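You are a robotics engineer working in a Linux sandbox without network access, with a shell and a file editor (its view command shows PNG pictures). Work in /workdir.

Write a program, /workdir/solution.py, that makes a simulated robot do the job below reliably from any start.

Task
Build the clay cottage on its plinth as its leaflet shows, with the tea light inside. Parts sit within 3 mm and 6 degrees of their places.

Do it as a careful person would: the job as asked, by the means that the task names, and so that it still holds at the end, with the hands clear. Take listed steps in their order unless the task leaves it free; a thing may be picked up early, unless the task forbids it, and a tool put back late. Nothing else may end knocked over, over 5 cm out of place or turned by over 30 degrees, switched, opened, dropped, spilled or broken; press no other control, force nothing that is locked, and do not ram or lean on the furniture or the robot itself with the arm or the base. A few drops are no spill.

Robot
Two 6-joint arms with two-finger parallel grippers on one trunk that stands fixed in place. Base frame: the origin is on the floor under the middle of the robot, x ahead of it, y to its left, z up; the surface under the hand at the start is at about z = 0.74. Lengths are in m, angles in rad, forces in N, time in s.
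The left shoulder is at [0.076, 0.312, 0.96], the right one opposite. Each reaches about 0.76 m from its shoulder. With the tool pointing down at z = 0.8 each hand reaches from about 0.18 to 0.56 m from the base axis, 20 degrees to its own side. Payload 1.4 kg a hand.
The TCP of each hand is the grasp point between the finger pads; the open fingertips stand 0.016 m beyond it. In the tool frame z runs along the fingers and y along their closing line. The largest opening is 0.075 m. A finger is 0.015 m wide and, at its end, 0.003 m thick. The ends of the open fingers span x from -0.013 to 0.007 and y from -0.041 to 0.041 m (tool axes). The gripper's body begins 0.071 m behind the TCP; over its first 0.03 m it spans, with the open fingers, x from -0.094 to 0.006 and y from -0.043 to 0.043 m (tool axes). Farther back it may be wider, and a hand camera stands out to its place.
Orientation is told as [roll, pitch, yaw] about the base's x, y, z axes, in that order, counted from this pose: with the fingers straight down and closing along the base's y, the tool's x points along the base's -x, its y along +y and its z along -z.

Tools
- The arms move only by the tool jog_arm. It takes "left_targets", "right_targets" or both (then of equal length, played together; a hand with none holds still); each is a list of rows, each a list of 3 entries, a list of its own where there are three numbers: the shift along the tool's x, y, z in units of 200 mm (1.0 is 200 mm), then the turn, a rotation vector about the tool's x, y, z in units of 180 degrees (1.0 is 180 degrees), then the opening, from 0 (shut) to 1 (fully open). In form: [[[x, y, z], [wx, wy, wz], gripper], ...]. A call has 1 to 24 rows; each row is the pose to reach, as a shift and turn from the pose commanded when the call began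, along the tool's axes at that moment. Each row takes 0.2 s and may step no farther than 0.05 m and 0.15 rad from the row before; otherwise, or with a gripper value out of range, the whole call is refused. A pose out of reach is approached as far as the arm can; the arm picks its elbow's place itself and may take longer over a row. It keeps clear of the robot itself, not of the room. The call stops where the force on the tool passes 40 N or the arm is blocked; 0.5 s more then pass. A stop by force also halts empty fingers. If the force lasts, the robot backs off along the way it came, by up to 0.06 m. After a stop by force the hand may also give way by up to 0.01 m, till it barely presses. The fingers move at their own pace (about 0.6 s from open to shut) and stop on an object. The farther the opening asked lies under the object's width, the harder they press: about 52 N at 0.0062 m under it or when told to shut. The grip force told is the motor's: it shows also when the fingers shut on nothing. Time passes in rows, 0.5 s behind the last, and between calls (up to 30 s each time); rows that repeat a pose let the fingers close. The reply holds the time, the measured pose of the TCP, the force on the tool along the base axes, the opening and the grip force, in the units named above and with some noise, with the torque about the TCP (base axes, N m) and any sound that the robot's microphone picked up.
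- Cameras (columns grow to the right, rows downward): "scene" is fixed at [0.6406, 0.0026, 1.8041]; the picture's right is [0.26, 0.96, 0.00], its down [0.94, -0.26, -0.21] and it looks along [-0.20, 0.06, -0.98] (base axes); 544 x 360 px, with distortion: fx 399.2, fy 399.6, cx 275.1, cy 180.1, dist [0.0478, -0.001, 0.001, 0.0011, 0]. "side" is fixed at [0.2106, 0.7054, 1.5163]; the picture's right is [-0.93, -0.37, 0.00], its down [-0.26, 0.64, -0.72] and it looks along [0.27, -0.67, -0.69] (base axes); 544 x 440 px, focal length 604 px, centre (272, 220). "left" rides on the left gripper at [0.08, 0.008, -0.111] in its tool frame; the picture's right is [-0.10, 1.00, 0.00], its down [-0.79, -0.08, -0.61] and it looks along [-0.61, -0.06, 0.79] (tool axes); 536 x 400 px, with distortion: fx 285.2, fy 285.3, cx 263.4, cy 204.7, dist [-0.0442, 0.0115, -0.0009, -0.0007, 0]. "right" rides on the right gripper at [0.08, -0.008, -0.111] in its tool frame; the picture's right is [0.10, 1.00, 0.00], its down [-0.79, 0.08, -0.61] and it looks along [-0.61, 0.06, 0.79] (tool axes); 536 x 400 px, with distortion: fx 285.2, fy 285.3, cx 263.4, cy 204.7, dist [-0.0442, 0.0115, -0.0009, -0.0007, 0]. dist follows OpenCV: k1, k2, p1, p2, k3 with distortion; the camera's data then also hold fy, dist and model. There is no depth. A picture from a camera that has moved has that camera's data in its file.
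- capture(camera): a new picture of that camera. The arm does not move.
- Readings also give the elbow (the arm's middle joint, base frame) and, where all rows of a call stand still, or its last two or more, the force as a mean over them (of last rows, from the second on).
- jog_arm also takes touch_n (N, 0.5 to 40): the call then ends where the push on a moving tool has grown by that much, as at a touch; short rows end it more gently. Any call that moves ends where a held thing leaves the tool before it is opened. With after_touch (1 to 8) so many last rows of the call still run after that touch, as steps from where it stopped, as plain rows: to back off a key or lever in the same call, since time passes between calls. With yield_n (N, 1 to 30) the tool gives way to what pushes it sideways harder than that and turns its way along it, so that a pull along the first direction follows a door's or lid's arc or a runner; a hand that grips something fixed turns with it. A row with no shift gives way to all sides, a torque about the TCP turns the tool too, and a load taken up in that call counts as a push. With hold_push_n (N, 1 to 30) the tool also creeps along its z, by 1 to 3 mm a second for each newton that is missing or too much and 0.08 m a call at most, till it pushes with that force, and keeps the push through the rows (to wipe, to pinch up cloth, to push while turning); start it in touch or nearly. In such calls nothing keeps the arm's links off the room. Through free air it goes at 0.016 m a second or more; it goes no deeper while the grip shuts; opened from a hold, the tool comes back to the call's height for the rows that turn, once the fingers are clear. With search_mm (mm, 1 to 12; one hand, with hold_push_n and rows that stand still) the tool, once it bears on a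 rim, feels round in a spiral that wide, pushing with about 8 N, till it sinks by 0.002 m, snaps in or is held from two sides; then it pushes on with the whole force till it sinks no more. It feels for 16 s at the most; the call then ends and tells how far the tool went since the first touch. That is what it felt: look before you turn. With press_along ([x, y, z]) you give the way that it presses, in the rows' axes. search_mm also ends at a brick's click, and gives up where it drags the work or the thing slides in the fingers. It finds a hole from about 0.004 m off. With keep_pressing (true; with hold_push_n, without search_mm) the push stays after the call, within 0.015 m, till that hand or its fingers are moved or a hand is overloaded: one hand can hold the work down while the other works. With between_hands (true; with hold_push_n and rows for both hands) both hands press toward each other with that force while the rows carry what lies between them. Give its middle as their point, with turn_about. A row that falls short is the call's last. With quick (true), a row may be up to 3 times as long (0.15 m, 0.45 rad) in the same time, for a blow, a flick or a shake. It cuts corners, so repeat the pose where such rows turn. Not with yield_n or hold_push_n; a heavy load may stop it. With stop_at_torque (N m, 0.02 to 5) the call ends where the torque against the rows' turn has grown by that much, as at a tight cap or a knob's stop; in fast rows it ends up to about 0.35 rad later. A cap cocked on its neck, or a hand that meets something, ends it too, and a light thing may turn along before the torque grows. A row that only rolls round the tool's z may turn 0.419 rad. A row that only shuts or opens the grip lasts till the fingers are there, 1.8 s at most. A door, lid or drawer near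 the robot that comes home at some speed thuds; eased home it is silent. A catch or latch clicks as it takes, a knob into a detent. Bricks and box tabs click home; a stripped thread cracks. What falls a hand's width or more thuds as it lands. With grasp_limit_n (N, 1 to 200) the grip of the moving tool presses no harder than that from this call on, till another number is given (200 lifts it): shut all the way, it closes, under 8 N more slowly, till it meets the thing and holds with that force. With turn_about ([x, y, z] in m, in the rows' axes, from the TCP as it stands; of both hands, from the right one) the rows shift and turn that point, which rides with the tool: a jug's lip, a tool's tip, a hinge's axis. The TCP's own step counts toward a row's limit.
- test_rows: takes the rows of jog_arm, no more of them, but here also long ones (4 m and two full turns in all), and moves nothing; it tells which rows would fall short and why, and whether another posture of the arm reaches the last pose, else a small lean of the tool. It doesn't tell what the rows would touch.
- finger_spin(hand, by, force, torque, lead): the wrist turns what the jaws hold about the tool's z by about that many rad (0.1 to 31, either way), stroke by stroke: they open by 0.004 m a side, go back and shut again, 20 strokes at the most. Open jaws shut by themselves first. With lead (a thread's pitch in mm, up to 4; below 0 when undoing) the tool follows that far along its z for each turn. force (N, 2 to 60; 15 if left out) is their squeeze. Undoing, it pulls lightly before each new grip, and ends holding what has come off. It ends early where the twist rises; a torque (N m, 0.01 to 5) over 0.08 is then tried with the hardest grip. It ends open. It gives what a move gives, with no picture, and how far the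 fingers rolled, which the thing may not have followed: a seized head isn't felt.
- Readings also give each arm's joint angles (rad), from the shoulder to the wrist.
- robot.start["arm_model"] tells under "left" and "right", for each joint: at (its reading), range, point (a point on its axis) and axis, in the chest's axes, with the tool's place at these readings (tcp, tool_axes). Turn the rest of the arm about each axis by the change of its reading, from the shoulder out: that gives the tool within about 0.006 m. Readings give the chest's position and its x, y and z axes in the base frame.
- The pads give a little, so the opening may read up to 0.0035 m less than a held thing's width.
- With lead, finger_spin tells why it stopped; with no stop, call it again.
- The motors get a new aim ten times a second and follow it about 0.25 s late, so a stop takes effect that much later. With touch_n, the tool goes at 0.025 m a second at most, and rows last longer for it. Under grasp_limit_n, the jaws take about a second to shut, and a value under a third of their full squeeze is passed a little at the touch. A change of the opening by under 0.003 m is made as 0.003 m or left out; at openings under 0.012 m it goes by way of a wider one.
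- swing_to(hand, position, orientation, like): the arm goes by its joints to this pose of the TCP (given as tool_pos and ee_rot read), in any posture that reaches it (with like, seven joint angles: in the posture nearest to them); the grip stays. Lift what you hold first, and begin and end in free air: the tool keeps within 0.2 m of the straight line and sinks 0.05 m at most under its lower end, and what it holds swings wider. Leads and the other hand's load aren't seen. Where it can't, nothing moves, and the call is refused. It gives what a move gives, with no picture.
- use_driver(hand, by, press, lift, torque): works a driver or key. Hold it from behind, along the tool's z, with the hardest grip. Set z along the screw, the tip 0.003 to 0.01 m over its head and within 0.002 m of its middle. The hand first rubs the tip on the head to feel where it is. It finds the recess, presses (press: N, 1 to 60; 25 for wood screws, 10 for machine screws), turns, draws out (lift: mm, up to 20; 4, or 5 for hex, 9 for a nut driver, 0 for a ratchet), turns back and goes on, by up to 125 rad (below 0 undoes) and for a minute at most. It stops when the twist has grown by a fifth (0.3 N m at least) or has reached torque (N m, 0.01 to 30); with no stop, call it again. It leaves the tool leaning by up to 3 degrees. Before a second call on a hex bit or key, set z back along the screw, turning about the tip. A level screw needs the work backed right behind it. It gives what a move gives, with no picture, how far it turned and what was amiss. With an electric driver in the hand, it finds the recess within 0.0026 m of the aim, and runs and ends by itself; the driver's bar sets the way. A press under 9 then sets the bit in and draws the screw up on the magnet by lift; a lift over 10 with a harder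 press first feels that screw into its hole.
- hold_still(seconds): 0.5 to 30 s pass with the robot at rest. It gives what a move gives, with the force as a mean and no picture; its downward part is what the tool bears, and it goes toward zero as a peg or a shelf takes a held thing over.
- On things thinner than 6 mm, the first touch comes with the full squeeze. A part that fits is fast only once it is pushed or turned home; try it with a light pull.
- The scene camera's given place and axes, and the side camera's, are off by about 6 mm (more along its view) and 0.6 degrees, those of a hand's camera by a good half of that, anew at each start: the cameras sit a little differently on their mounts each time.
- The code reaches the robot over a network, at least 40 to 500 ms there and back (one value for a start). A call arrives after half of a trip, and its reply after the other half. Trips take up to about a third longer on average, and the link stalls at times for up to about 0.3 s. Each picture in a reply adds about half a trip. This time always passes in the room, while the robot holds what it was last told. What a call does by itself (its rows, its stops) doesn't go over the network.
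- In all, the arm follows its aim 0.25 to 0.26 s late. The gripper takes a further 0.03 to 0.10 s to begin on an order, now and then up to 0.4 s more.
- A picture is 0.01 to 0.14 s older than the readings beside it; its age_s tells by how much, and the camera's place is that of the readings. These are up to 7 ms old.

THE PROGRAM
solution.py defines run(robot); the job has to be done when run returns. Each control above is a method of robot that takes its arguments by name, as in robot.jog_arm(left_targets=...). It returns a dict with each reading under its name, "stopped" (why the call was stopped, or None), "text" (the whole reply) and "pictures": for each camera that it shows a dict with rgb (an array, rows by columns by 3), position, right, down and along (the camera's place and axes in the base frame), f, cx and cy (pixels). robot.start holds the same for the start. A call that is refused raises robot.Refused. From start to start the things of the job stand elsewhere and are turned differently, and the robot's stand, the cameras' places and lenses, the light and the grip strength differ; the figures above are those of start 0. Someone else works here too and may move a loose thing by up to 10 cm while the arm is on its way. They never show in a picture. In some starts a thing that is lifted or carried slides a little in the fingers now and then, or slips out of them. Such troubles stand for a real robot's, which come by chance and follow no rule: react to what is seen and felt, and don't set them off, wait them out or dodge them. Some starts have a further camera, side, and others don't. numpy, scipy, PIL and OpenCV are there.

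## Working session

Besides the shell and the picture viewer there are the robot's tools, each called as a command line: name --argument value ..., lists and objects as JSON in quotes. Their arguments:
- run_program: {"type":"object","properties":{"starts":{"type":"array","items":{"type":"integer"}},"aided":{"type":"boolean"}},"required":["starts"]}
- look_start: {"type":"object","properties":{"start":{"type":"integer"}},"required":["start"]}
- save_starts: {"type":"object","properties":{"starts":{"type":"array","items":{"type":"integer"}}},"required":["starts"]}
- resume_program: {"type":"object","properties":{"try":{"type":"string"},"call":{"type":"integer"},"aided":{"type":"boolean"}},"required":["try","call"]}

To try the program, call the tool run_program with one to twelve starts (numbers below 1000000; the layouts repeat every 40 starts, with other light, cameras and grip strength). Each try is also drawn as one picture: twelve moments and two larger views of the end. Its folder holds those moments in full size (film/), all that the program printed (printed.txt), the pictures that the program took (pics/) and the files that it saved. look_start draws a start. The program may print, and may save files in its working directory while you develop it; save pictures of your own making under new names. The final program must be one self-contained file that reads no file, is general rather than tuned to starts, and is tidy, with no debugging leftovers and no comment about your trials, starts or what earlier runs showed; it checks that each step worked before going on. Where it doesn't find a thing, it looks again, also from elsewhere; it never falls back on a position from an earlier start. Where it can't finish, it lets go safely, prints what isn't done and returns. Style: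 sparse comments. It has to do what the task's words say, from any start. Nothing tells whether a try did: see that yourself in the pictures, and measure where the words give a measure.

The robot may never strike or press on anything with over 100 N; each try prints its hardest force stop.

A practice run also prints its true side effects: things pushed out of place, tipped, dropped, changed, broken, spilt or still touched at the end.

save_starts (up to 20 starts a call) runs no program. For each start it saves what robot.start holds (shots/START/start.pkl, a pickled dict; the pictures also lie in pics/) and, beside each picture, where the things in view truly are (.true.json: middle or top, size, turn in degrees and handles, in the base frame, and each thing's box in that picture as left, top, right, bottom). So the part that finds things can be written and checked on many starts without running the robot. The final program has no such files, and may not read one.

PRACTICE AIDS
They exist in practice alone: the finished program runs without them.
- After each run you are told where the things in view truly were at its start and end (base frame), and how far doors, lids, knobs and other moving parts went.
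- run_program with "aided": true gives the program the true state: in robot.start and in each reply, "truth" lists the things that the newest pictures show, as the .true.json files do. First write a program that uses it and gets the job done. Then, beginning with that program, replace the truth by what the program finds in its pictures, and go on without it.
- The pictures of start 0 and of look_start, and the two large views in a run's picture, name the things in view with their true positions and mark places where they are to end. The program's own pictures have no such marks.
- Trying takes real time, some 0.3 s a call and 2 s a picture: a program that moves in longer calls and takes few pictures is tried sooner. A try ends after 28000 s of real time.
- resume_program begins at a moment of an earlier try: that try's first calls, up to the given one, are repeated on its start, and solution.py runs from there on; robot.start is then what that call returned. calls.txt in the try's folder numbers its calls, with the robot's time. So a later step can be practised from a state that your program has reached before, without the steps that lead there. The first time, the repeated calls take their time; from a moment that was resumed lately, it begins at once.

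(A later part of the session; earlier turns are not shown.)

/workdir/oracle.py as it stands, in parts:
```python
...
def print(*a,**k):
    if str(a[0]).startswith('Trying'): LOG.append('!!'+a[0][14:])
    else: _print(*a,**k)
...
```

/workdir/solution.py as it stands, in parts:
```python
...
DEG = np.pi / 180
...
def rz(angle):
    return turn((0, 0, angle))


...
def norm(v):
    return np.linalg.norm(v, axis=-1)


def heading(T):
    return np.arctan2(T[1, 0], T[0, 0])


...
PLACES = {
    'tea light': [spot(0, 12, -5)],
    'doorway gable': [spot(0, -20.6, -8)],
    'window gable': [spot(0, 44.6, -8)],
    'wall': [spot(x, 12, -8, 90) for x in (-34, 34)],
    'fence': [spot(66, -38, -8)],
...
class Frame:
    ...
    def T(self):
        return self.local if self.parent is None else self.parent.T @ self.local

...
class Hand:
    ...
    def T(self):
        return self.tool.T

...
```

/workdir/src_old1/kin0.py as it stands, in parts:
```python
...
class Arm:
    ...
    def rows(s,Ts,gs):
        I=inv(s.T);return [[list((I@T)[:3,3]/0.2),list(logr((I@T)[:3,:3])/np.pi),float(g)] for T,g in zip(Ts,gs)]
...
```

run_program --starts '[1024,40000,51201,62402,73603,84804,96005,107206,118407,129608,140809,152010]'

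```text
start 1024: the program ran to its end; ended at 1269 s after 705 calls; force stops 0; side effects: none; picture: runs/046_start1024/film.png
truly, at the start (base frame, m): cottage plinth middle [0.326, 0.074, 0.747], turned -145.0 degrees; doorway gable middle [0.401, 0.369, 0.789], turned -85.0 degrees; window gable middle [0.411, 0.265, 0.789], turned -85.0 degrees; side wall middle [0.347, 0.364, 0.773], turned -85.0 degrees; side wall middle [0.356, 0.26, 0.773], turned -85.0 degrees; clay door middle [0.301, 0.255, 0.768], turned -85.0 degrees; clay fence middle [0.292, 0.359, 0.763], turned -85.0 degrees; roof half middle [0.502, -0.086, 0.752], turned -172.0 degrees; roof half middle [0.544, -0.251, 0.752], turned -87.0 degrees; roof ridge middle [0.335, -0.12, 0.756], turned -100.0 degrees; chimney middle [0.327, -0.167, 0.763], turned -100.0 degrees; poplar tree middle [0.319, -0.211, 0.78], turned -100.0 degrees; round tree middle [0.312, -0.255, 0.766], turned -100.0 degrees; battery tea light middle [0.527, 0.041, 0.758], turned -81.0 degrees; slotted board middle [0.351, 0.312, 0.747], turned -85.0 degrees; peg board middle [0.323, -0.186, 0.747], turned -100.0 degrees
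truly, at the end (base frame, m): cottage plinth middle [0.374, 0.055, 0.747], turned -71.0 degrees; doorway gable middle [0.354, 0.048, 0.789], turned 109.0 degrees; window gable middle [0.417, 0.069, 0.789], turned -71.0 degrees; side wall middle [0.397, 0.027, 0.773], turned -161.0 degrees; side wall middle [0.373, 0.091, 0.773], turned 19.0 degrees; clay door middle [0.331, 0.058, 0.768], turned -161.0 degrees; clay fence middle [0.359, -0.02, 0.763], turned -71.0 degrees; roof half middle [0.396, 0.031, 0.822], turned -71.0 degrees; roof half middle [0.376, 0.086, 0.822], turned 109.0 degrees; roof ridge middle [0.386, 0.059, 0.836], turned -71.0 degrees; chimney middle [0.385, 0.058, 0.855], turned 128.0 degrees; poplar tree middle [0.38, 0.142, 0.782], turned -91.0 degrees; round tree middle [0.425, -0.013, 0.768], turned -71.0 degrees; battery tea light middle [0.385, 0.059, 0.767], turned -34.0 degrees; clock movement middle [0.292, -0.461, 0.774], turned -98.0 degrees; clock case middle [0.399, -0.63, 0.755], turned -90.0 degrees
The cottage is built.

start 40000: the program ran to its end; ended at 1819 s after 944 calls; force stops 0; side effects: none; picture: runs/046_start40000/film.png
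truly, at the start (base frame, m): cottage plinth middle [0.441, 0.046, 0.747], turned -8.0 degrees; doorway gable middle [0.599, 0.304, 0.789], turned -88.0 degrees; window gable middle [0.601, 0.199, 0.789], turned -88.0 degrees; side wall middle [0.544, 0.302, 0.773], turned -88.0 degrees; side wall middle [0.547, 0.198, 0.773], turned -88.0 degrees; clay door middle [0.492, 0.196, 0.768], turned -88.0 degrees; clay fence middle [0.489, 0.3, 0.763], turned -88.0 degrees; roof half middle [0.644, -0.097, 0.752], turned -143.0 degrees; roof half middle [0.652, -0.275, 0.752], turned -162.0 degrees; roof ridge middle [0.483, -0.181, 0.756], turned -94.0 degrees; chimney middle [0.479, -0.228, 0.763], turned -94.0 degrees; poplar tree middle [0.476, -0.273, 0.78], turned -94.0 degrees; round tree middle [0.472, -0.318, 0.766], turned -94.0 degrees; battery tea light middle [0.671, 0.309, 0.758], turned -79.0 degrees; clock movement middle [0.442, -0.511, 0.774], turned -98.0 degrees; peg board middle [0.478, -0.248, 0.747], turned -94.0 degrees
truly, at the end (base frame, m): cottage plinth middle [0.401, 0.003, 0.747], turned -57.0 degrees; doorway gable middle [0.384, -0.009, 0.789], turned 123.0 degrees; window gable middle [0.439, 0.027, 0.789], turned -57.0 degrees; side wall middle [0.431, -0.019, 0.773], turned -147.0 degrees; side wall middle [0.393, 0.037, 0.773], turned 33.0 degrees; clay door middle [0.36, -0.005, 0.768], turned 33.0 degrees; clay fence middle [0.406, -0.073, 0.763], turned 123.0 degrees; roof half middle [0.428, -0.015, 0.822], turned -57.0 degrees; roof half middle [0.396, 0.034, 0.822], turned 123.0 degrees; roof ridge middle [0.412, 0.009, 0.836], turned -57.0 degrees; chimney middle [0.412, 0.008, 0.855], turned -117.0 degrees; poplar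 tree middle [0.387, 0.088, 0.782], turned -57.0 degrees; round tree middle [0.468, -0.05, 0.768], turned -57.0 degrees; battery tea light middle [0.412, 0.009, 0.767], turned -97.0 degrees; clock movement middle [0.442, -0.511, 0.774], turned -98.0 degrees; clock case middle [0.549, -0.68, 0.755], turned -90.0 degrees
Trying again: the plinth is not where it was.
The cottage is built.

start 51201: the program ran to its end; ended at 1423 s after 766 calls; force stops 0; side effects: none; picture: runs/046_start51201/film.png
truly, at the start (base frame, m): cottage plinth middle [0.489, 0.015, 0.747], turned -82.0 degrees; doorway gable middle [0.576, 0.322, 0.789], turned -89.0 degrees; window gable middle [0.579, 0.218, 0.789], turned -89.0 degrees; side wall middle [0.521, 0.321, 0.773], turned -89.0 degrees; side wall middle [0.524, 0.217, 0.773], turned -89.0 degrees; clay door middle [0.469, 0.215, 0.768], turned -89.0 degrees; clay fence middle [0.466, 0.319, 0.763], turned -89.0 degrees; roof half middle [0.642, 0.065, 0.752], turned 9.0 degrees; roof half middle [0.577, -0.198, 0.752], turned -140.0 degrees; roof ridge middle [0.376, -0.176, 0.756], turned -106.0 degrees; chimney middle [0.363, -0.221, 0.763], turned -106.0 degrees; poplar tree middle [0.351, -0.264, 0.78], turned -106.0 degrees; round tree middle [0.338, -0.307, 0.766], turned -106.0 degrees; battery tea light middle [0.348, -0.035, 0.758], turned 27.0 degrees; peg board middle [0.358, -0.24, 0.747], turned -106.0 degrees; slotted board middle [0.523, 0.269, 0.747], turned -89.0 degrees
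truly, at the end (base frame, m): cottage plinth middle [0.397, 0.002, 0.747], turned -35.0 degrees; doorway gable middle [0.386, -0.016, 0.789], turned -35.0 degrees; window gable middle [0.424, 0.038, 0.789], turned -35.0 degrees; side wall middle [0.377, 0.031, 0.773], turned -125.0 degrees; side wall middle [0.433, -0.008, 0.773], turned -125.0 degrees; clay door middle [0.362, -0.022, 0.768], turned 55.0 degrees; clay fence middle [0.43, -0.067, 0.763], turned 145.0 degrees; roof half middle [0.429, -0.005, 0.822], turned -35.0 degrees; roof half middle [0.382, 0.029, 0.822], turned 145.0 degrees; roof ridge middle [0.406, 0.013, 0.836], turned -35.0 degrees; chimney middle [0.406, 0.013, 0.855], turned -175.0 degrees; poplar tree middle [0.352, 0.075, 0.782], turned 125.0 degrees; round tree middle [0.479, -0.022, 0.768], turned -75.0 degrees; battery tea light middle [0.405, 0.012, 0.767], turned 133.0 degrees; clock movement middle [0.392, -0.511, 0.774], turned -98.0 degrees; clock case middle [0.499, -0.68, 0.755], turned -90.0 degrees
The cottage is built.

start 62402: the program ran to its end; ended at 1469 s after 730 calls; force stops 0; side effects: none; picture: runs/046_start62402/film.png
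truly, at the start (base frame, m): cottage plinth middle [0.397, 0.015, 0.747], turned 174.0 degrees; doorway gable middle [0.564, 0.32, 0.789], turned -81.0 degrees; window gable middle [0.58, 0.217, 0.789], turned -81.0 degrees; side wall middle [0.51, 0.312, 0.773], turned -81.0 degrees; side wall middle [0.526, 0.209, 0.773], turned -81.0 degrees; clay door middle [0.471, 0.201, 0.768], turned -81.0 degrees; clay fence middle [0.456, 0.304, 0.763], turned -81.0 degrees; roof half middle [0.576, -0.009, 0.752], turned -49.0 degrees; roof half middle [0.567, -0.308, 0.752], turned -116.0 degrees; roof ridge middle [0.391, -0.168, 0.756], turned -68.0 degrees; chimney middle [0.408, -0.212, 0.763], turned -68.0 degrees; poplar tree middle [0.425, -0.254, 0.78], turned -68.0 degrees; round tree middle [0.442, -0.296, 0.766], turned -68.0 degrees; battery tea light middle [0.304, 0.195, 0.758], turned -98.0 degrees; clock movement middle [0.392, -0.511, 0.774], turned -98.0 degrees; peg board middle [0.416, -0.23, 0.747], turned -68.0 degrees
truly, at the end (base frame, m): cottage plinth middle [0.394, 0.056, 0.747], turned 147.0 degrees; doorway gable middle [0.405, 0.074, 0.789], turned -33.0 degrees; window gable middle [0.37, 0.019, 0.789], turned -33.0 degrees; side wall middle [0.416, 0.029, 0.773], turned -123.0 degrees; side wall middle [0.359, 0.066, 0.773], turned -123.0 degrees; clay door middle [0.429, 0.081, 0.768], turned -122.0 degrees; clay fence middle [0.359, 0.124, 0.763], turned -33.0 degrees; roof half middle [0.412, 0.03, 0.822], turned -33.0 degrees; roof half middle [0.363, 0.062, 0.822], turned 147.0 degrees; roof ridge middle [0.387, 0.045, 0.836], turned -33.0 degrees; chimney middle [0.387, 0.044, 0.855], turned -92.0 degrees; poplar tree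 middle [0.443, -0.015, 0.782], turned 147.0 degrees; round tree middle [0.312, 0.077, 0.768], turned 147.0 degrees; battery tea light middle [0.387, 0.047, 0.767], turned -130.0 degrees; clock movement middle [0.392, -0.511, 0.774], turned -98.0 degrees; clock case middle [0.499, -0.68, 0.755], turned -90.0 degrees
The cottage is built.

start 73603: the program ran to its end; ended at 1412 s after 792 calls; force stops 0; side effects: none; picture: runs/046_start73603/film.png
truly, at the start (base frame, m): cottage plinth middle [0.574, 0.017, 0.747], turned -80.0 degrees; doorway gable middle [0.591, 0.32, 0.789], turned -88.0 degrees; window gable middle [0.594, 0.215, 0.789], turned -88.0 degrees; side wall middle [0.536, 0.318, 0.773], turned -88.0 degrees; side wall middle [0.539, 0.214, 0.773], turned -88.0 degrees; clay door middle [0.484, 0.212, 0.768], turned -88.0 degrees; clay fence middle [0.481, 0.316, 0.763], turned -88.0 degrees; roof half middle [0.587, -0.153, 0.752], turned 70.0 degrees; roof half middle [0.676, -0.295, 0.752], turned 92.0 degrees; roof ridge middle [0.47, -0.158, 0.756], turned -94.0 degrees; chimney middle [0.467, -0.205, 0.763], turned -94.0 degrees; poplar tree middle [0.463, -0.25, 0.78], turned -94.0 degrees; round tree middle [0.46, -0.295, 0.766], turned -94.0 degrees; battery tea light middle [0.447, 0.014, 0.758], turned -73.0 degrees; clock movement middle [0.442, -0.511, 0.774], turned -98.0 degrees; peg board middle [0.465, -0.225, 0.747], turned -94.0 degrees
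truly, at the end (base frame, m): cottage plinth middle [0.388, -0.004, 0.747], turned -64.0 degrees; doorway gable middle [0.37, -0.014, 0.789], turned -64.0 degrees; window gable middle [0.429, 0.015, 0.789], turned -64.0 degrees; side wall middle [0.385, 0.032, 0.773], turned -154.0 degrees; side wall middle [0.413, -0.03, 0.773], turned 26.0 degrees; clay door middle [0.346, -0.006, 0.768], turned 26.0 degrees; clay fence middle [0.383, -0.081, 0.763], turned 116.0 degrees; roof half middle [0.413, -0.025, 0.822], turned -64.0 degrees; roof half middle [0.386, 0.027, 0.822], turned 116.0 degrees; roof ridge middle [0.398, 0.0, 0.836], turned -64.0 degrees; chimney middle [0.398, 0.0, 0.855], turned -166.0 degrees; poplar tree middle [0.385, 0.082, 0.782], turned 36.0 degrees; round tree middle [0.448, -0.065, 0.768], turned -64.0 degrees; battery tea light middle [0.399, 0.0, 0.767], turned 144.0 degrees; clock movement middle [0.442, -0.511, 0.774], turned -98.0 degrees; clock case middle [0.549, -0.68, 0.755], turned -90.0 degrees
The cottage is built.

start 84804: the program ran to its end; ended at 1396 s after 698 calls; force stops 0; side effects: none; picture: runs/046_start84804/film.png
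truly, at the start (base frame, m): cottage plinth middle [0.431, 0.072, 0.747], turned 100.0 degrees; doorway gable middle [0.532, 0.369, 0.789], turned -92.0 degrees; window gable middle [0.528, 0.265, 0.789], turned -92.0 degrees; side wall middle [0.477, 0.371, 0.773], turned -92.0 degrees; side wall middle [0.473, 0.267, 0.773], turned -92.0 degrees; clay door middle [0.418, 0.269, 0.768], turned -92.0 degrees; clay fence middle [0.423, 0.373, 0.763], turned -92.0 degrees; roof half middle [0.299, 0.012, 0.752], turned -178.0 degrees; roof half middle [0.593, -0.165, 0.752], turned -17.0 degrees; roof ridge middle [0.408, -0.125, 0.756], turned -113.0 degrees; chimney middle [0.39, -0.169, 0.763], turned -113.0 degrees; poplar tree middle [0.373, -0.21, 0.78], turned -113.0 degrees; round tree middle [0.355, -0.252, 0.766], turned -113.0 degrees; battery tea light middle [0.313, 0.243, 0.758], turned -27.0 degrees; peg board middle [0.382, -0.187, 0.747], turned -113.0 degrees; slotted board middle [0.475, 0.319, 0.747], turned -92.0 degrees
truly, at the end (base frame, m): cottage plinth middle [0.421, 0.058, 0.747], turned 109.0 degrees; doorway gable middle [0.44, 0.065, 0.789], turned -71.0 degrees; window gable middle [0.378, 0.043, 0.789], turned -71.0 degrees; side wall middle [0.398, 0.087, 0.773], turned -161.0 degrees; side wall middle [0.42, 0.022, 0.773], turned 19.0 degrees; clay door middle [0.463, 0.056, 0.768], turned -161.0 degrees; clay fence middle [0.435, 0.133, 0.763], turned 109.0 degrees; roof half middle [0.399, 0.082, 0.822], turned 109.0 degrees; roof half middle [0.419, 0.027, 0.822], turned -71.0 degrees; roof ridge middle [0.409, 0.054, 0.836], turned -71.0 degrees; chimney middle [0.409, 0.054, 0.855], turned -131.0 degrees; poplar tree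 middle [0.415, -0.029, 0.782], turned 70.0 degrees; round tree middle [0.369, 0.125, 0.768], turned -91.0 degrees; battery tea light middle [0.409, 0.055, 0.767], turned -38.0 degrees; clock movement middle [0.392, -0.461, 0.774], turned -98.0 degrees; clock case middle [0.499, -0.63, 0.755], turned -90.0 degrees
The cottage is built.

start 96005: the program ran to its end; ended at 1612 s after 785 calls; force stops 0; side effects: none; picture: runs/046_start96005/film.png
truly, at the start (base frame, m): cottage plinth middle [0.508, -0.039, 0.747], turned 23.0 degrees; doorway gable middle [0.584, 0.268, 0.789], turned -88.0 degrees; window gable middle [0.587, 0.164, 0.789], turned -88.0 degrees; side wall middle [0.529, 0.266, 0.773], turned -88.0 degrees; side wall middle [0.532, 0.162, 0.773], turned -88.0 degrees; clay door middle [0.477, 0.16, 0.768], turned -88.0 degrees; clay fence middle [0.474, 0.264, 0.763], turned -88.0 degrees; roof half middle [0.306, -0.136, 0.752], turned 12.0 degrees; roof half middle [0.679, -0.257, 0.752], turned 31.0 degrees; roof ridge middle [0.416, -0.22, 0.756], turned -55.0 degrees; chimney middle [0.443, -0.258, 0.763], turned -55.0 degrees; poplar tree middle [0.469, -0.295, 0.78], turned -55.0 degrees; round tree middle [0.494, -0.332, 0.766], turned -55.0 degrees; battery tea light middle [0.407, 0.149, 0.758], turned -32.0 degrees; peg board middle [0.454, -0.275, 0.747], turned -55.0 degrees; slotted board middle [0.53, 0.214, 0.747], turned -88.0 degrees
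truly, at the end (base frame, m): cottage plinth middle [0.359, 0.014, 0.747], turned -48.0 degrees; doorway gable middle [0.344, 0.0, 0.789], turned -48.0 degrees; window gable middle [0.393, 0.044, 0.789], turned -48.0 degrees; side wall middle [0.391, -0.004, 0.773], turned 42.0 degrees; side wall middle [0.345, 0.047, 0.773], turned 43.0 degrees; clay door middle [0.32, -0.001, 0.768], turned 42.0 degrees; clay fence middle [0.376, -0.06, 0.763], turned 132.0 degrees; roof half middle [0.348, 0.043, 0.822], turned 133.0 degrees; roof half middle [0.388, 0.001, 0.822], turned -47.0 degrees; roof ridge middle [0.367, 0.021, 0.836], turned -47.0 degrees; chimney middle [0.367, 0.021, 0.855], turned -146.0 degrees; poplar tree middle [0.331, 0.096, 0.782], turned -28.0 degrees; round tree middle [0.433, -0.028, 0.768], turned 153.0 degrees; battery tea light middle [0.368, 0.022, 0.767], turned 39.0 degrees; clock movement middle [0.392, -0.561, 0.774], turned -98.0 degrees; sunflower dial middle [0.539, -0.515, 0.749], turned -80.0 degrees
The cottage is built.

start 107206: the program ran to its end; ended at 1442 s after 721 calls; force stops 0; side effects: none; picture: runs/046_start107206/film.png
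truly, at the start (base frame, m): cottage plinth middle [0.435, 0.06, 0.747], turned -85.0 degrees; doorway gable middle [0.486, 0.35, 0.789], turned -98.0 degrees; window gable middle [0.471, 0.247, 0.789], turned -98.0 degrees; side wall middle [0.431, 0.358, 0.773], turned -98.0 degrees; side wall middle [0.417, 0.255, 0.773], turned -98.0 degrees; clay door middle [0.362, 0.263, 0.768], turned -98.0 degrees; clay fence middle [0.377, 0.366, 0.763], turned -98.0 degrees; roof half middle [0.587, -0.118, 0.752], turned 7.0 degrees; roof half middle [0.473, -0.241, 0.752], turned -148.0 degrees; roof ridge middle [0.319, -0.121, 0.756], turned -82.0 degrees; chimney middle [0.325, -0.168, 0.763], turned -82.0 degrees; poplar tree middle [0.332, -0.212, 0.78], turned -82.0 degrees; round tree middle [0.338, -0.257, 0.766], turned -82.0 degrees; battery tea light middle [0.581, 0.145, 0.758], turned -19.0 degrees; peg board middle [0.328, -0.188, 0.747], turned -82.0 degrees; slotted board middle [0.424, 0.306, 0.747], turned -98.0 degrees
truly, at the end (base frame, m): cottage plinth middle [0.433, 0.06, 0.747], turned -85.0 degrees; doorway gable middle [0.413, 0.057, 0.789], turned 94.0 degrees; window gable middle [0.478, 0.062, 0.789], turned 95.0 degrees; side wall middle [0.443, 0.094, 0.773], turned -175.0 degrees; side wall middle [0.448, 0.026, 0.773], turned 5.0 degrees; clay door middle [0.393, 0.072, 0.768], turned -175.0 degrees; clay fence middle [0.401, -0.01, 0.763], turned 94.0 degrees; roof half middle [0.445, 0.089, 0.822], turned 94.0 degrees; roof half middle [0.449, 0.031, 0.822], turned -86.0 degrees; roof ridge middle [0.446, 0.059, 0.836], turned 94.0 degrees; chimney middle [0.446, 0.059, 0.855], turned -166.0 degrees; poplar tree middle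 [0.461, 0.141, 0.782], turned -85.0 degrees; round tree middle [0.467, -0.019, 0.768], turned 95.0 degrees; battery tea light middle [0.446, 0.059, 0.767], turned -69.0 degrees; clock movement middle [0.342, -0.461, 0.774], turned -98.0 degrees; clock case middle [0.449, -0.63, 0.755], turned -90.0 degrees
The cottage is built.

start 118407: the program ran to its end; ended at 1373 s after 755 calls; force stops 0; side effects: none; picture: runs/046_start118407/film.png
truly, at the start (base frame, m): cottage plinth middle [0.364, -0.052, 0.747], turned 166.0 degrees; doorway gable middle [0.584, 0.247, 0.789], turned -97.0 degrees; window gable middle [0.57, 0.143, 0.789], turned -97.0 degrees; side wall middle [0.529, 0.254, 0.773], turned -97.0 degrees; side wall middle [0.516, 0.151, 0.773], turned -97.0 degrees; clay door middle [0.461, 0.158, 0.768], turned -97.0 degrees; clay fence middle [0.475, 0.261, 0.763], turned -97.0 degrees; roof half middle [0.589, -0.071, 0.752], turned -55.0 degrees; roof half middle [0.337, -0.25, 0.752], turned 5.0 degrees; roof ridge middle [0.437, -0.229, 0.756], turned -81.0 degrees; chimney middle [0.444, -0.275, 0.763], turned -81.0 degrees; poplar tree middle [0.451, -0.32, 0.78], turned -81.0 degrees; round tree middle [0.458, -0.364, 0.766], turned -81.0 degrees; battery tea light middle [0.325, 0.187, 0.758], turned -88.0 degrees; peg board middle [0.447, -0.295, 0.747], turned -81.0 degrees; slotted board middle [0.522, 0.202, 0.747], turned -97.0 degrees
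truly, at the end (base frame, m): cottage plinth middle [0.424, -0.006, 0.747], turned 164.0 degrees; doorway gable middle [0.429, 0.014, 0.789], turned -16.0 degrees; window gable middle [0.411, -0.049, 0.789], turned -16.0 degrees; side wall middle [0.388, -0.008, 0.773], turned 74.0 degrees; side wall middle [0.453, -0.026, 0.773], turned -106.0 degrees; clay door middle [0.45, 0.028, 0.768], turned -106.0 degrees; clay fence middle [0.371, 0.049, 0.763], turned 164.0 degrees; roof half middle [0.449, -0.025, 0.822], turned -16.0 degrees; roof half middle [0.392, -0.01, 0.822], turned 164.0 degrees; roof ridge middle [0.42, -0.018, 0.836], turned -16.0 degrees; chimney middle [0.42, -0.019, 0.855], turned -55.0 degrees; poplar tree middle [0.491, -0.06, 0.782], turned -176.0 degrees; round tree middle [0.339, -0.01, 0.768], turned -15.0 degrees; battery tea light middle [0.42, -0.017, 0.767], turned 55.0 degrees; clock movement middle [0.392, -0.561, 0.774], turned -98.0 degrees; sunflower dial middle [0.539, -0.515, 0.749], turned -80.0 degrees
Trying again: the plinth is not where it was.
The cottage is built.

start 129608: the program ran to its end; ended at 1652 s after 728 calls; force stops 0; side effects: none; picture: runs/046_start129608/film.png
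truly, at the start (base frame, m): cottage plinth middle [0.488, 0.07, 0.747], turned -96.0 degrees; doorway gable middle [0.594, 0.36, 0.789], turned -92.0 degrees; window gable middle [0.591, 0.256, 0.789], turned -92.0 degrees; side wall middle [0.539, 0.362, 0.773], turned -92.0 degrees; side wall middle [0.536, 0.258, 0.773], turned -92.0 degrees; clay door middle [0.481, 0.26, 0.768], turned -92.0 degrees; clay fence middle [0.484, 0.364, 0.763], turned -92.0 degrees; roof half middle [0.333, 0.069, 0.752], turned 115.0 degrees; roof half middle [0.646, -0.167, 0.752], turned 158.0 degrees; roof ridge middle [0.399, -0.121, 0.756], turned -99.0 degrees; chimney middle [0.392, -0.167, 0.763], turned -99.0 degrees; poplar tree middle [0.385, -0.212, 0.78], turned -99.0 degrees; round tree middle [0.379, -0.256, 0.766], turned -99.0 degrees; battery tea light middle [0.297, 0.2, 0.758], turned -123.0 degrees; peg board middle [0.389, -0.187, 0.747], turned -99.0 degrees; slotted board middle [0.538, 0.31, 0.747], turned -92.0 degrees
truly, at the end (base frame, m): cottage plinth middle [0.484, 0.071, 0.747], turned -96.0 degrees; doorway gable middle [0.463, 0.072, 0.789], turned -96.0 degrees; window gable middle [0.529, 0.065, 0.789], turned 84.0 degrees; side wall middle [0.5, 0.102, 0.773], turned 174.0 degrees; side wall middle [0.492, 0.035, 0.773], turned -6.0 degrees; clay door middle [0.447, 0.091, 0.768], turned -6.0 degrees; clay fence middle [0.44, 0.008, 0.763], turned -96.0 degrees; roof half middle [0.5, 0.098, 0.822], turned 84.0 degrees; roof half middle [0.494, 0.039, 0.822], turned -96.0 degrees; roof ridge middle [0.494, 0.07, 0.836], turned -96.0 degrees; chimney middle [0.494, 0.07, 0.855], turned -16.0 degrees; poplar tree middle [0.526, 0.146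, 0.782], turned -136.0 degrees; round tree middle [0.503, -0.013, 0.768], turned -76.0 degrees; battery tea light middle [0.496, 0.069, 0.767], turned -158.0 degrees; clock movement middle [0.392, -0.461, 0.774], turned -98.0 degrees; clock case middle [0.499, -0.63, 0.755], turned -90.0 degrees
The cottage is built.

start 140809: the program ran to its end; ended at 1606 s after 813 calls; force stops 0; side effects: none; picture: runs/046_start140809/film.png
truly, at the start (base frame, m): cottage plinth middle [0.537, 0.067, 0.747], turned -169.0 degrees; doorway gable middle [0.652, 0.325, 0.789], turned -102.0 degrees; window gable middle [0.631, 0.223, 0.789], turned -102.0 degrees; side wall middle [0.598, 0.336, 0.773], turned -102.0 degrees; side wall middle [0.577, 0.234, 0.773], turned -102.0 degrees; clay door middle [0.523, 0.245, 0.768], turned -102.0 degrees; clay fence middle [0.544, 0.347, 0.763], turned -102.0 degrees; roof half middle [0.672, -0.097, 0.752], turned 72.0 degrees; roof half middle [0.679, -0.21, 0.752], turned -81.0 degrees; roof ridge middle [0.441, -0.094, 0.756], turned -60.0 degrees; chimney middle [0.464, -0.135, 0.763], turned -60.0 degrees; poplar tree middle [0.487, -0.173, 0.78], turned -60.0 degrees; round tree middle [0.51, -0.212, 0.766], turned -60.0 degrees; battery tea light middle [0.445, 0.262, 0.758], turned -3.0 degrees; clock movement middle [0.442, -0.461, 0.774], turned -98.0 degrees; slotted board middle [0.587, 0.285, 0.747], turned -102.0 degrees
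truly, at the end (base frame, m): cottage plinth middle [0.419, 0.054, 0.747], turned 170.0 degrees; doorway gable middle [0.422, 0.075, 0.789], turned 170.0 degrees; window gable middle [0.411, 0.01, 0.789], turned 170.0 degrees; side wall middle [0.383, 0.049, 0.773], turned 80.0 degrees; side wall middle [0.45, 0.036, 0.773], turned 80.0 degrees; clay door middle [0.442, 0.09, 0.768], turned 80.0 degrees; clay fence middle [0.36, 0.103, 0.763], turned 170.0 degrees; roof half middle [0.388, 0.048, 0.822], turned 170.0 degrees; roof half middle [0.445, 0.038, 0.822], turned -10.0 degrees; roof ridge middle [0.416, 0.043, 0.836], turned -10.0 degrees; chimney middle [0.416, 0.043, 0.855], turned -130.0 degrees; poplar tree middle [0.491, 0.007, 0.782], turned 9.0 degrees; round tree middle [0.335, 0.042, 0.768], turned 170.0 degrees; battery tea light middle [0.417, 0.042, 0.767], turned -73.0 degrees; clock movement middle [0.442, -0.461, 0.774], turned -98.0 degrees; clock case middle [0.549, -0.63, 0.755], turned -90.0 degrees
The cottage is built.

start 152010: the program ran to its end; ended at 1817 s after 854 calls; force stops 0; side effects: none; picture: runs/046_start152010/film.png
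truly, at the start (base frame, m): cottage plinth middle [0.554, 0.07, 0.747], turned -179.0 degrees; doorway gable middle [0.601, 0.353, 0.789], turned -73.0 degrees; window gable middle [0.632, 0.253, 0.789], turned -73.0 degrees; side wall middle [0.549, 0.337, 0.773], turned -73.0 degrees; side wall middle [0.579, 0.237, 0.773], turned -73.0 degrees; clay door middle [0.527, 0.221, 0.768], turned -73.0 degrees; clay fence middle [0.496, 0.32, 0.763], turned -73.0 degrees; roof half middle [0.65, -0.068, 0.752], turned 62.0 degrees; roof half middle [0.68, -0.243, 0.752], turned 84.0 degrees; roof ridge middle [0.468, -0.085, 0.756], turned -80.0 degrees; chimney middle [0.477, -0.131, 0.763], turned -80.0 degrees; poplar tree middle [0.485, -0.175, 0.78], turned -80.0 degrees; round tree middle [0.493, -0.22, 0.766], turned -80.0 degrees; battery tea light middle [0.363, 0.077, 0.758], turned -52.0 degrees; clock movement middle [0.442, -0.461, 0.774], turned -98.0 degrees; sunflower dial middle [0.589, -0.415, 0.749], turned -80.0 degrees
truly, at the end (base frame, m): cottage plinth middle [0.385, 0.062, 0.747], turned 142.0 degrees; doorway gable middle [0.398, 0.08, 0.789], turned -38.0 degrees; window gable middle [0.357, 0.027, 0.789], turned -38.0 degrees; side wall middle [0.351, 0.075, 0.773], turned -128.0 degrees; side wall middle [0.404, 0.032, 0.773], turned 52.0 degrees; clay door middle [0.422, 0.084, 0.768], turned 52.0 degrees; clay fence middle [0.357, 0.133, 0.763], turned -37.0 degrees; roof half middle [0.4, 0.035, 0.822], turned -38.0 degrees; roof half middle [0.354, 0.072, 0.822], turned 142.0 degrees; roof ridge middle [0.377, 0.052, 0.836], turned -38.0 degrees; chimney middle [0.377, 0.051, 0.855], turned -78.0 degrees; poplar tree middle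 [0.427, -0.013, 0.782], turned 142.0 degrees; round tree middle [0.305, 0.091, 0.768], turned 103.0 degrees; battery tea light middle [0.377, 0.053, 0.767], turned 108.0 degrees; clock movement middle [0.442, -0.461, 0.774], turned -98.0 degrees; clock case middle [0.549, -0.63, 0.755], turned -90.0 degrees
Trying again: the plinth is not where it was.
The cottage is built.
```

```bash
cd /workdir; cp -r src src_old16; cat > endchk.py <<'E'
import sys,numpy as np
from solution import *
kinds=['doorway gable','window gable','wall','wall','door','fence','roof','roof','ridge','chimney','poplar','round tree','tea light']
for line in open(sys.argv[1]):
    name,*cells=line.strip().split('|'); rows=[np.array(c.split(),float) for c in cells]
    px,py,pa=rows[0]; out=[];worst=0;wa=0
    for kind,r in zip(kinds,rows[1:]):
        c=rz(pa*DEG).T[:2,:2]@(r[:2]-(px,py))
        P=min(PLACES[kind],key=lambda P:norm(c-P[:2,3]*1e3))
        at=P[:2,3]*1e3 if kind!='roof' else (np.sign(P[0,3])*29.5,12)
        e=norm(c-at); a=abs((r[2]-pa-heading(P)/DEG+90)%180-90) if len(r)>2 else 0
        out.append('%s %.1f'%(kind[:3],e)); worst=max(worst,e); wa=max(wa,a)
    print(name,'max %.1f mm %.0f deg |'%(worst,wa),' '.join(out))
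E
cat > e46.txt <<'E'
1024|374 55 -71|354 48 109|417 69 -71|397 27 -161|373 91 19|331 58 -161|359 -20 -71|396 31 -71|376 86 109|386 59 -71|385 58|380 142|425 -13|385 59
40000|401 3 -57|384 -9 123|439 27 -57|431 -19 -147|393 37 33|360 -5 33|406 -73 123|428 -15 -57|396 34 123|412 9 -57|412 8|387 88|468 -50|412 9
51201|397 2 -35|386 -16 -35|424 38 -35|377 31 -125|433 -8 -125|362 -22 55|430 -67 145|429 -5 -35|382 29 145|406 13 -35|406 13|352 75|479 -22|405 12
62402|394 56 147|405 74 -33|370 19 -33|416 29 -123|359 66 -123|429 81 -122|359 124 -33|412 30 -33|363 62 147|387 45 -33|387 44|443 -15|312 77|387 47
73603|388 -4 -64|370 -14 -64|429 15 -64|385 32 -154|413 -30 26|346 -6 26|383 -81 116|413 -25 -64|386 27 116|398 0 -64|398 0|385 82|448 -65|399 0
84804|421 58 109|440 65 -71|378 43 -71|398 87 -161|420 22 19|463 56 -161|435 133 109|399 82 109|419 27 -71|409 54 -71|409 54|415 -29|369 125|409 55
96005|359 14 -48|344 0 -48|393 44 -48|391 -4 42|345 47 43|320 -1 42|376 -60 132|348 43 133|388 1 -47|367 21 -47|367 21|331 96|433 -28|368 22
107206|433 60 -85|413 57 94|478 62 95|443 94 -175|448 26 5|393 72 -175|401 -10 94|445 89 94|449 31 -86|446 59 94|446 59|461 141|467 -19|446 59
118407|424 -6 164|429 14 -16|411 -49 -16|388 -8 74|453 -26 -106|450 28 -106|371 49 164|449 -25 -16|392 -10 164|420 -18 -16|420 -19|491 -60|339 -10|420 -17
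129608|484 71 -96|463 72 -96|529 65 84|500 102 174|492 35 -6|447 91 -6|440 8 -96|500 98 84|494 39 -96|494 70 -96|494 70|526 146|503 -13|496 69
140809|419 54 170|422 75 170|411 10 170|383 49 80|450 36 80|442 90 80|360 103 170|388 48 170|445 38 -10|416 43 -10|416 43|491 7|335 42|417 42
152010|385 62 142|398 80 -38|357 27 -38|351 75 -128|404 32 52|422 84 52|357 133 -37|400 35 -38|354 72 142|377 52 -38|377 51|427 -13|305 91|377 53
E
python3 endchk.py e46.txt; python3 - <<'E'
from PIL import Image
import glob
print(Image.open('/workdir/runs/046_start1024/film.png').size)
E
```

```text
1024 max 1.3 mm 0 deg | doo 0.6 win 1.0 wal 0.6 wal 1.3 doo 0.4 fen 0.6 roo 1.0 roo 0.8 rid 0.7 chi 1.0 pop 0.3 rou 1.3 tea 0.4
40000 max 1.8 mm 0 deg | doo 0.8 win 0.7 wal 1.4 wal 1.1 doo 1.2 fen 0.9 roo 0.9 roo 1.0 rid 1.1 chi 1.8 pop 1.2 rou 1.0 tea 1.1
51201 max 2.4 mm 0 deg | doo 1.4 win 1.5 wal 1.0 wal 1.3 doo 1.6 fen 0.7 roo 1.0 roo 2.3 rid 2.4 chi 2.4 pop 1.3 rou 1.0 tea 1.1
62402 max 2.0 mm 1 deg | doo 0.8 win 0.5 wal 1.6 wal 1.5 doo 0.9 fen 0.4 roo 0.2 roo 0.3 rid 1.0 chi 2.0 pop 1.2 rou 0.2 tea 1.2
73603 max 1.7 mm 0 deg | doo 1.1 win 1.1 wal 1.1 wal 1.0 doo 0.9 fen 1.0 roo 1.3 roo 0.8 rid 1.5 chi 1.5 pop 1.7 rou 1.1 tea 1.3
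84804 max 1.1 mm 0 deg | doo 0.6 win 1.0 wal 1.0 wal 0.7 doo 1.0 fen 0.5 roo 1.0 roo 0.8 rid 0.7 chi 0.7 pop 0.3 rou 0.5 tea 1.1
96005 max 1.6 mm 1 deg | doo 0.4 win 0.9 wal 0.8 wal 0.3 doo 1.6 fen 1.2 roo 1.0 roo 1.0 rid 1.4 chi 1.4 pop 0.3 rou 0.7 tea 0.1
107206 max 3.0 mm 1 deg | doo 1.3 win 2.0 wal 1.4 wal 1.2 doo 1.3 fen 0.9 roo 3.0 roo 1.6 rid 2.3 chi 2.3 pop 2.0 rou 1.7 tea 2.3
118407 max 1.6 mm 0 deg | doo 0.7 win 0.7 wal 0.2 wal 1.0 doo 0.9 fen 0.3 roo 0.7 roo 0.7 rid 0.8 chi 1.6 pop 0.9 rou 0.7 tea 0.9
129608 max 2.0 mm 0 deg | doo 1.3 win 1.5 wal 1.6 wal 1.0 doo 0.8 fen 1.5 roo 1.5 roo 1.8 rid 2.0 chi 2.0 pop 1.0 rou 1.7 tea 0.7
140809 max 1.3 mm 0 deg | doo 0.9 win 0.3 wal 1.0 wal 0.5 doo 0.1 fen 0.6 roo 0.7 roo 1.3 rid 1.2 chi 1.2 pop 1.0 rou 0.9 tea 0.2
152010 max 1.8 mm 1 deg | doo 1.8 win 0.6 wal 1.5 wal 0.6 doo 1.1 fen 0.7 roo 1.1 roo 1.3 rid 0.8 chi 1.7 pop 1.1 rou 1.1 tea 0.8
(1280, 1000)
```

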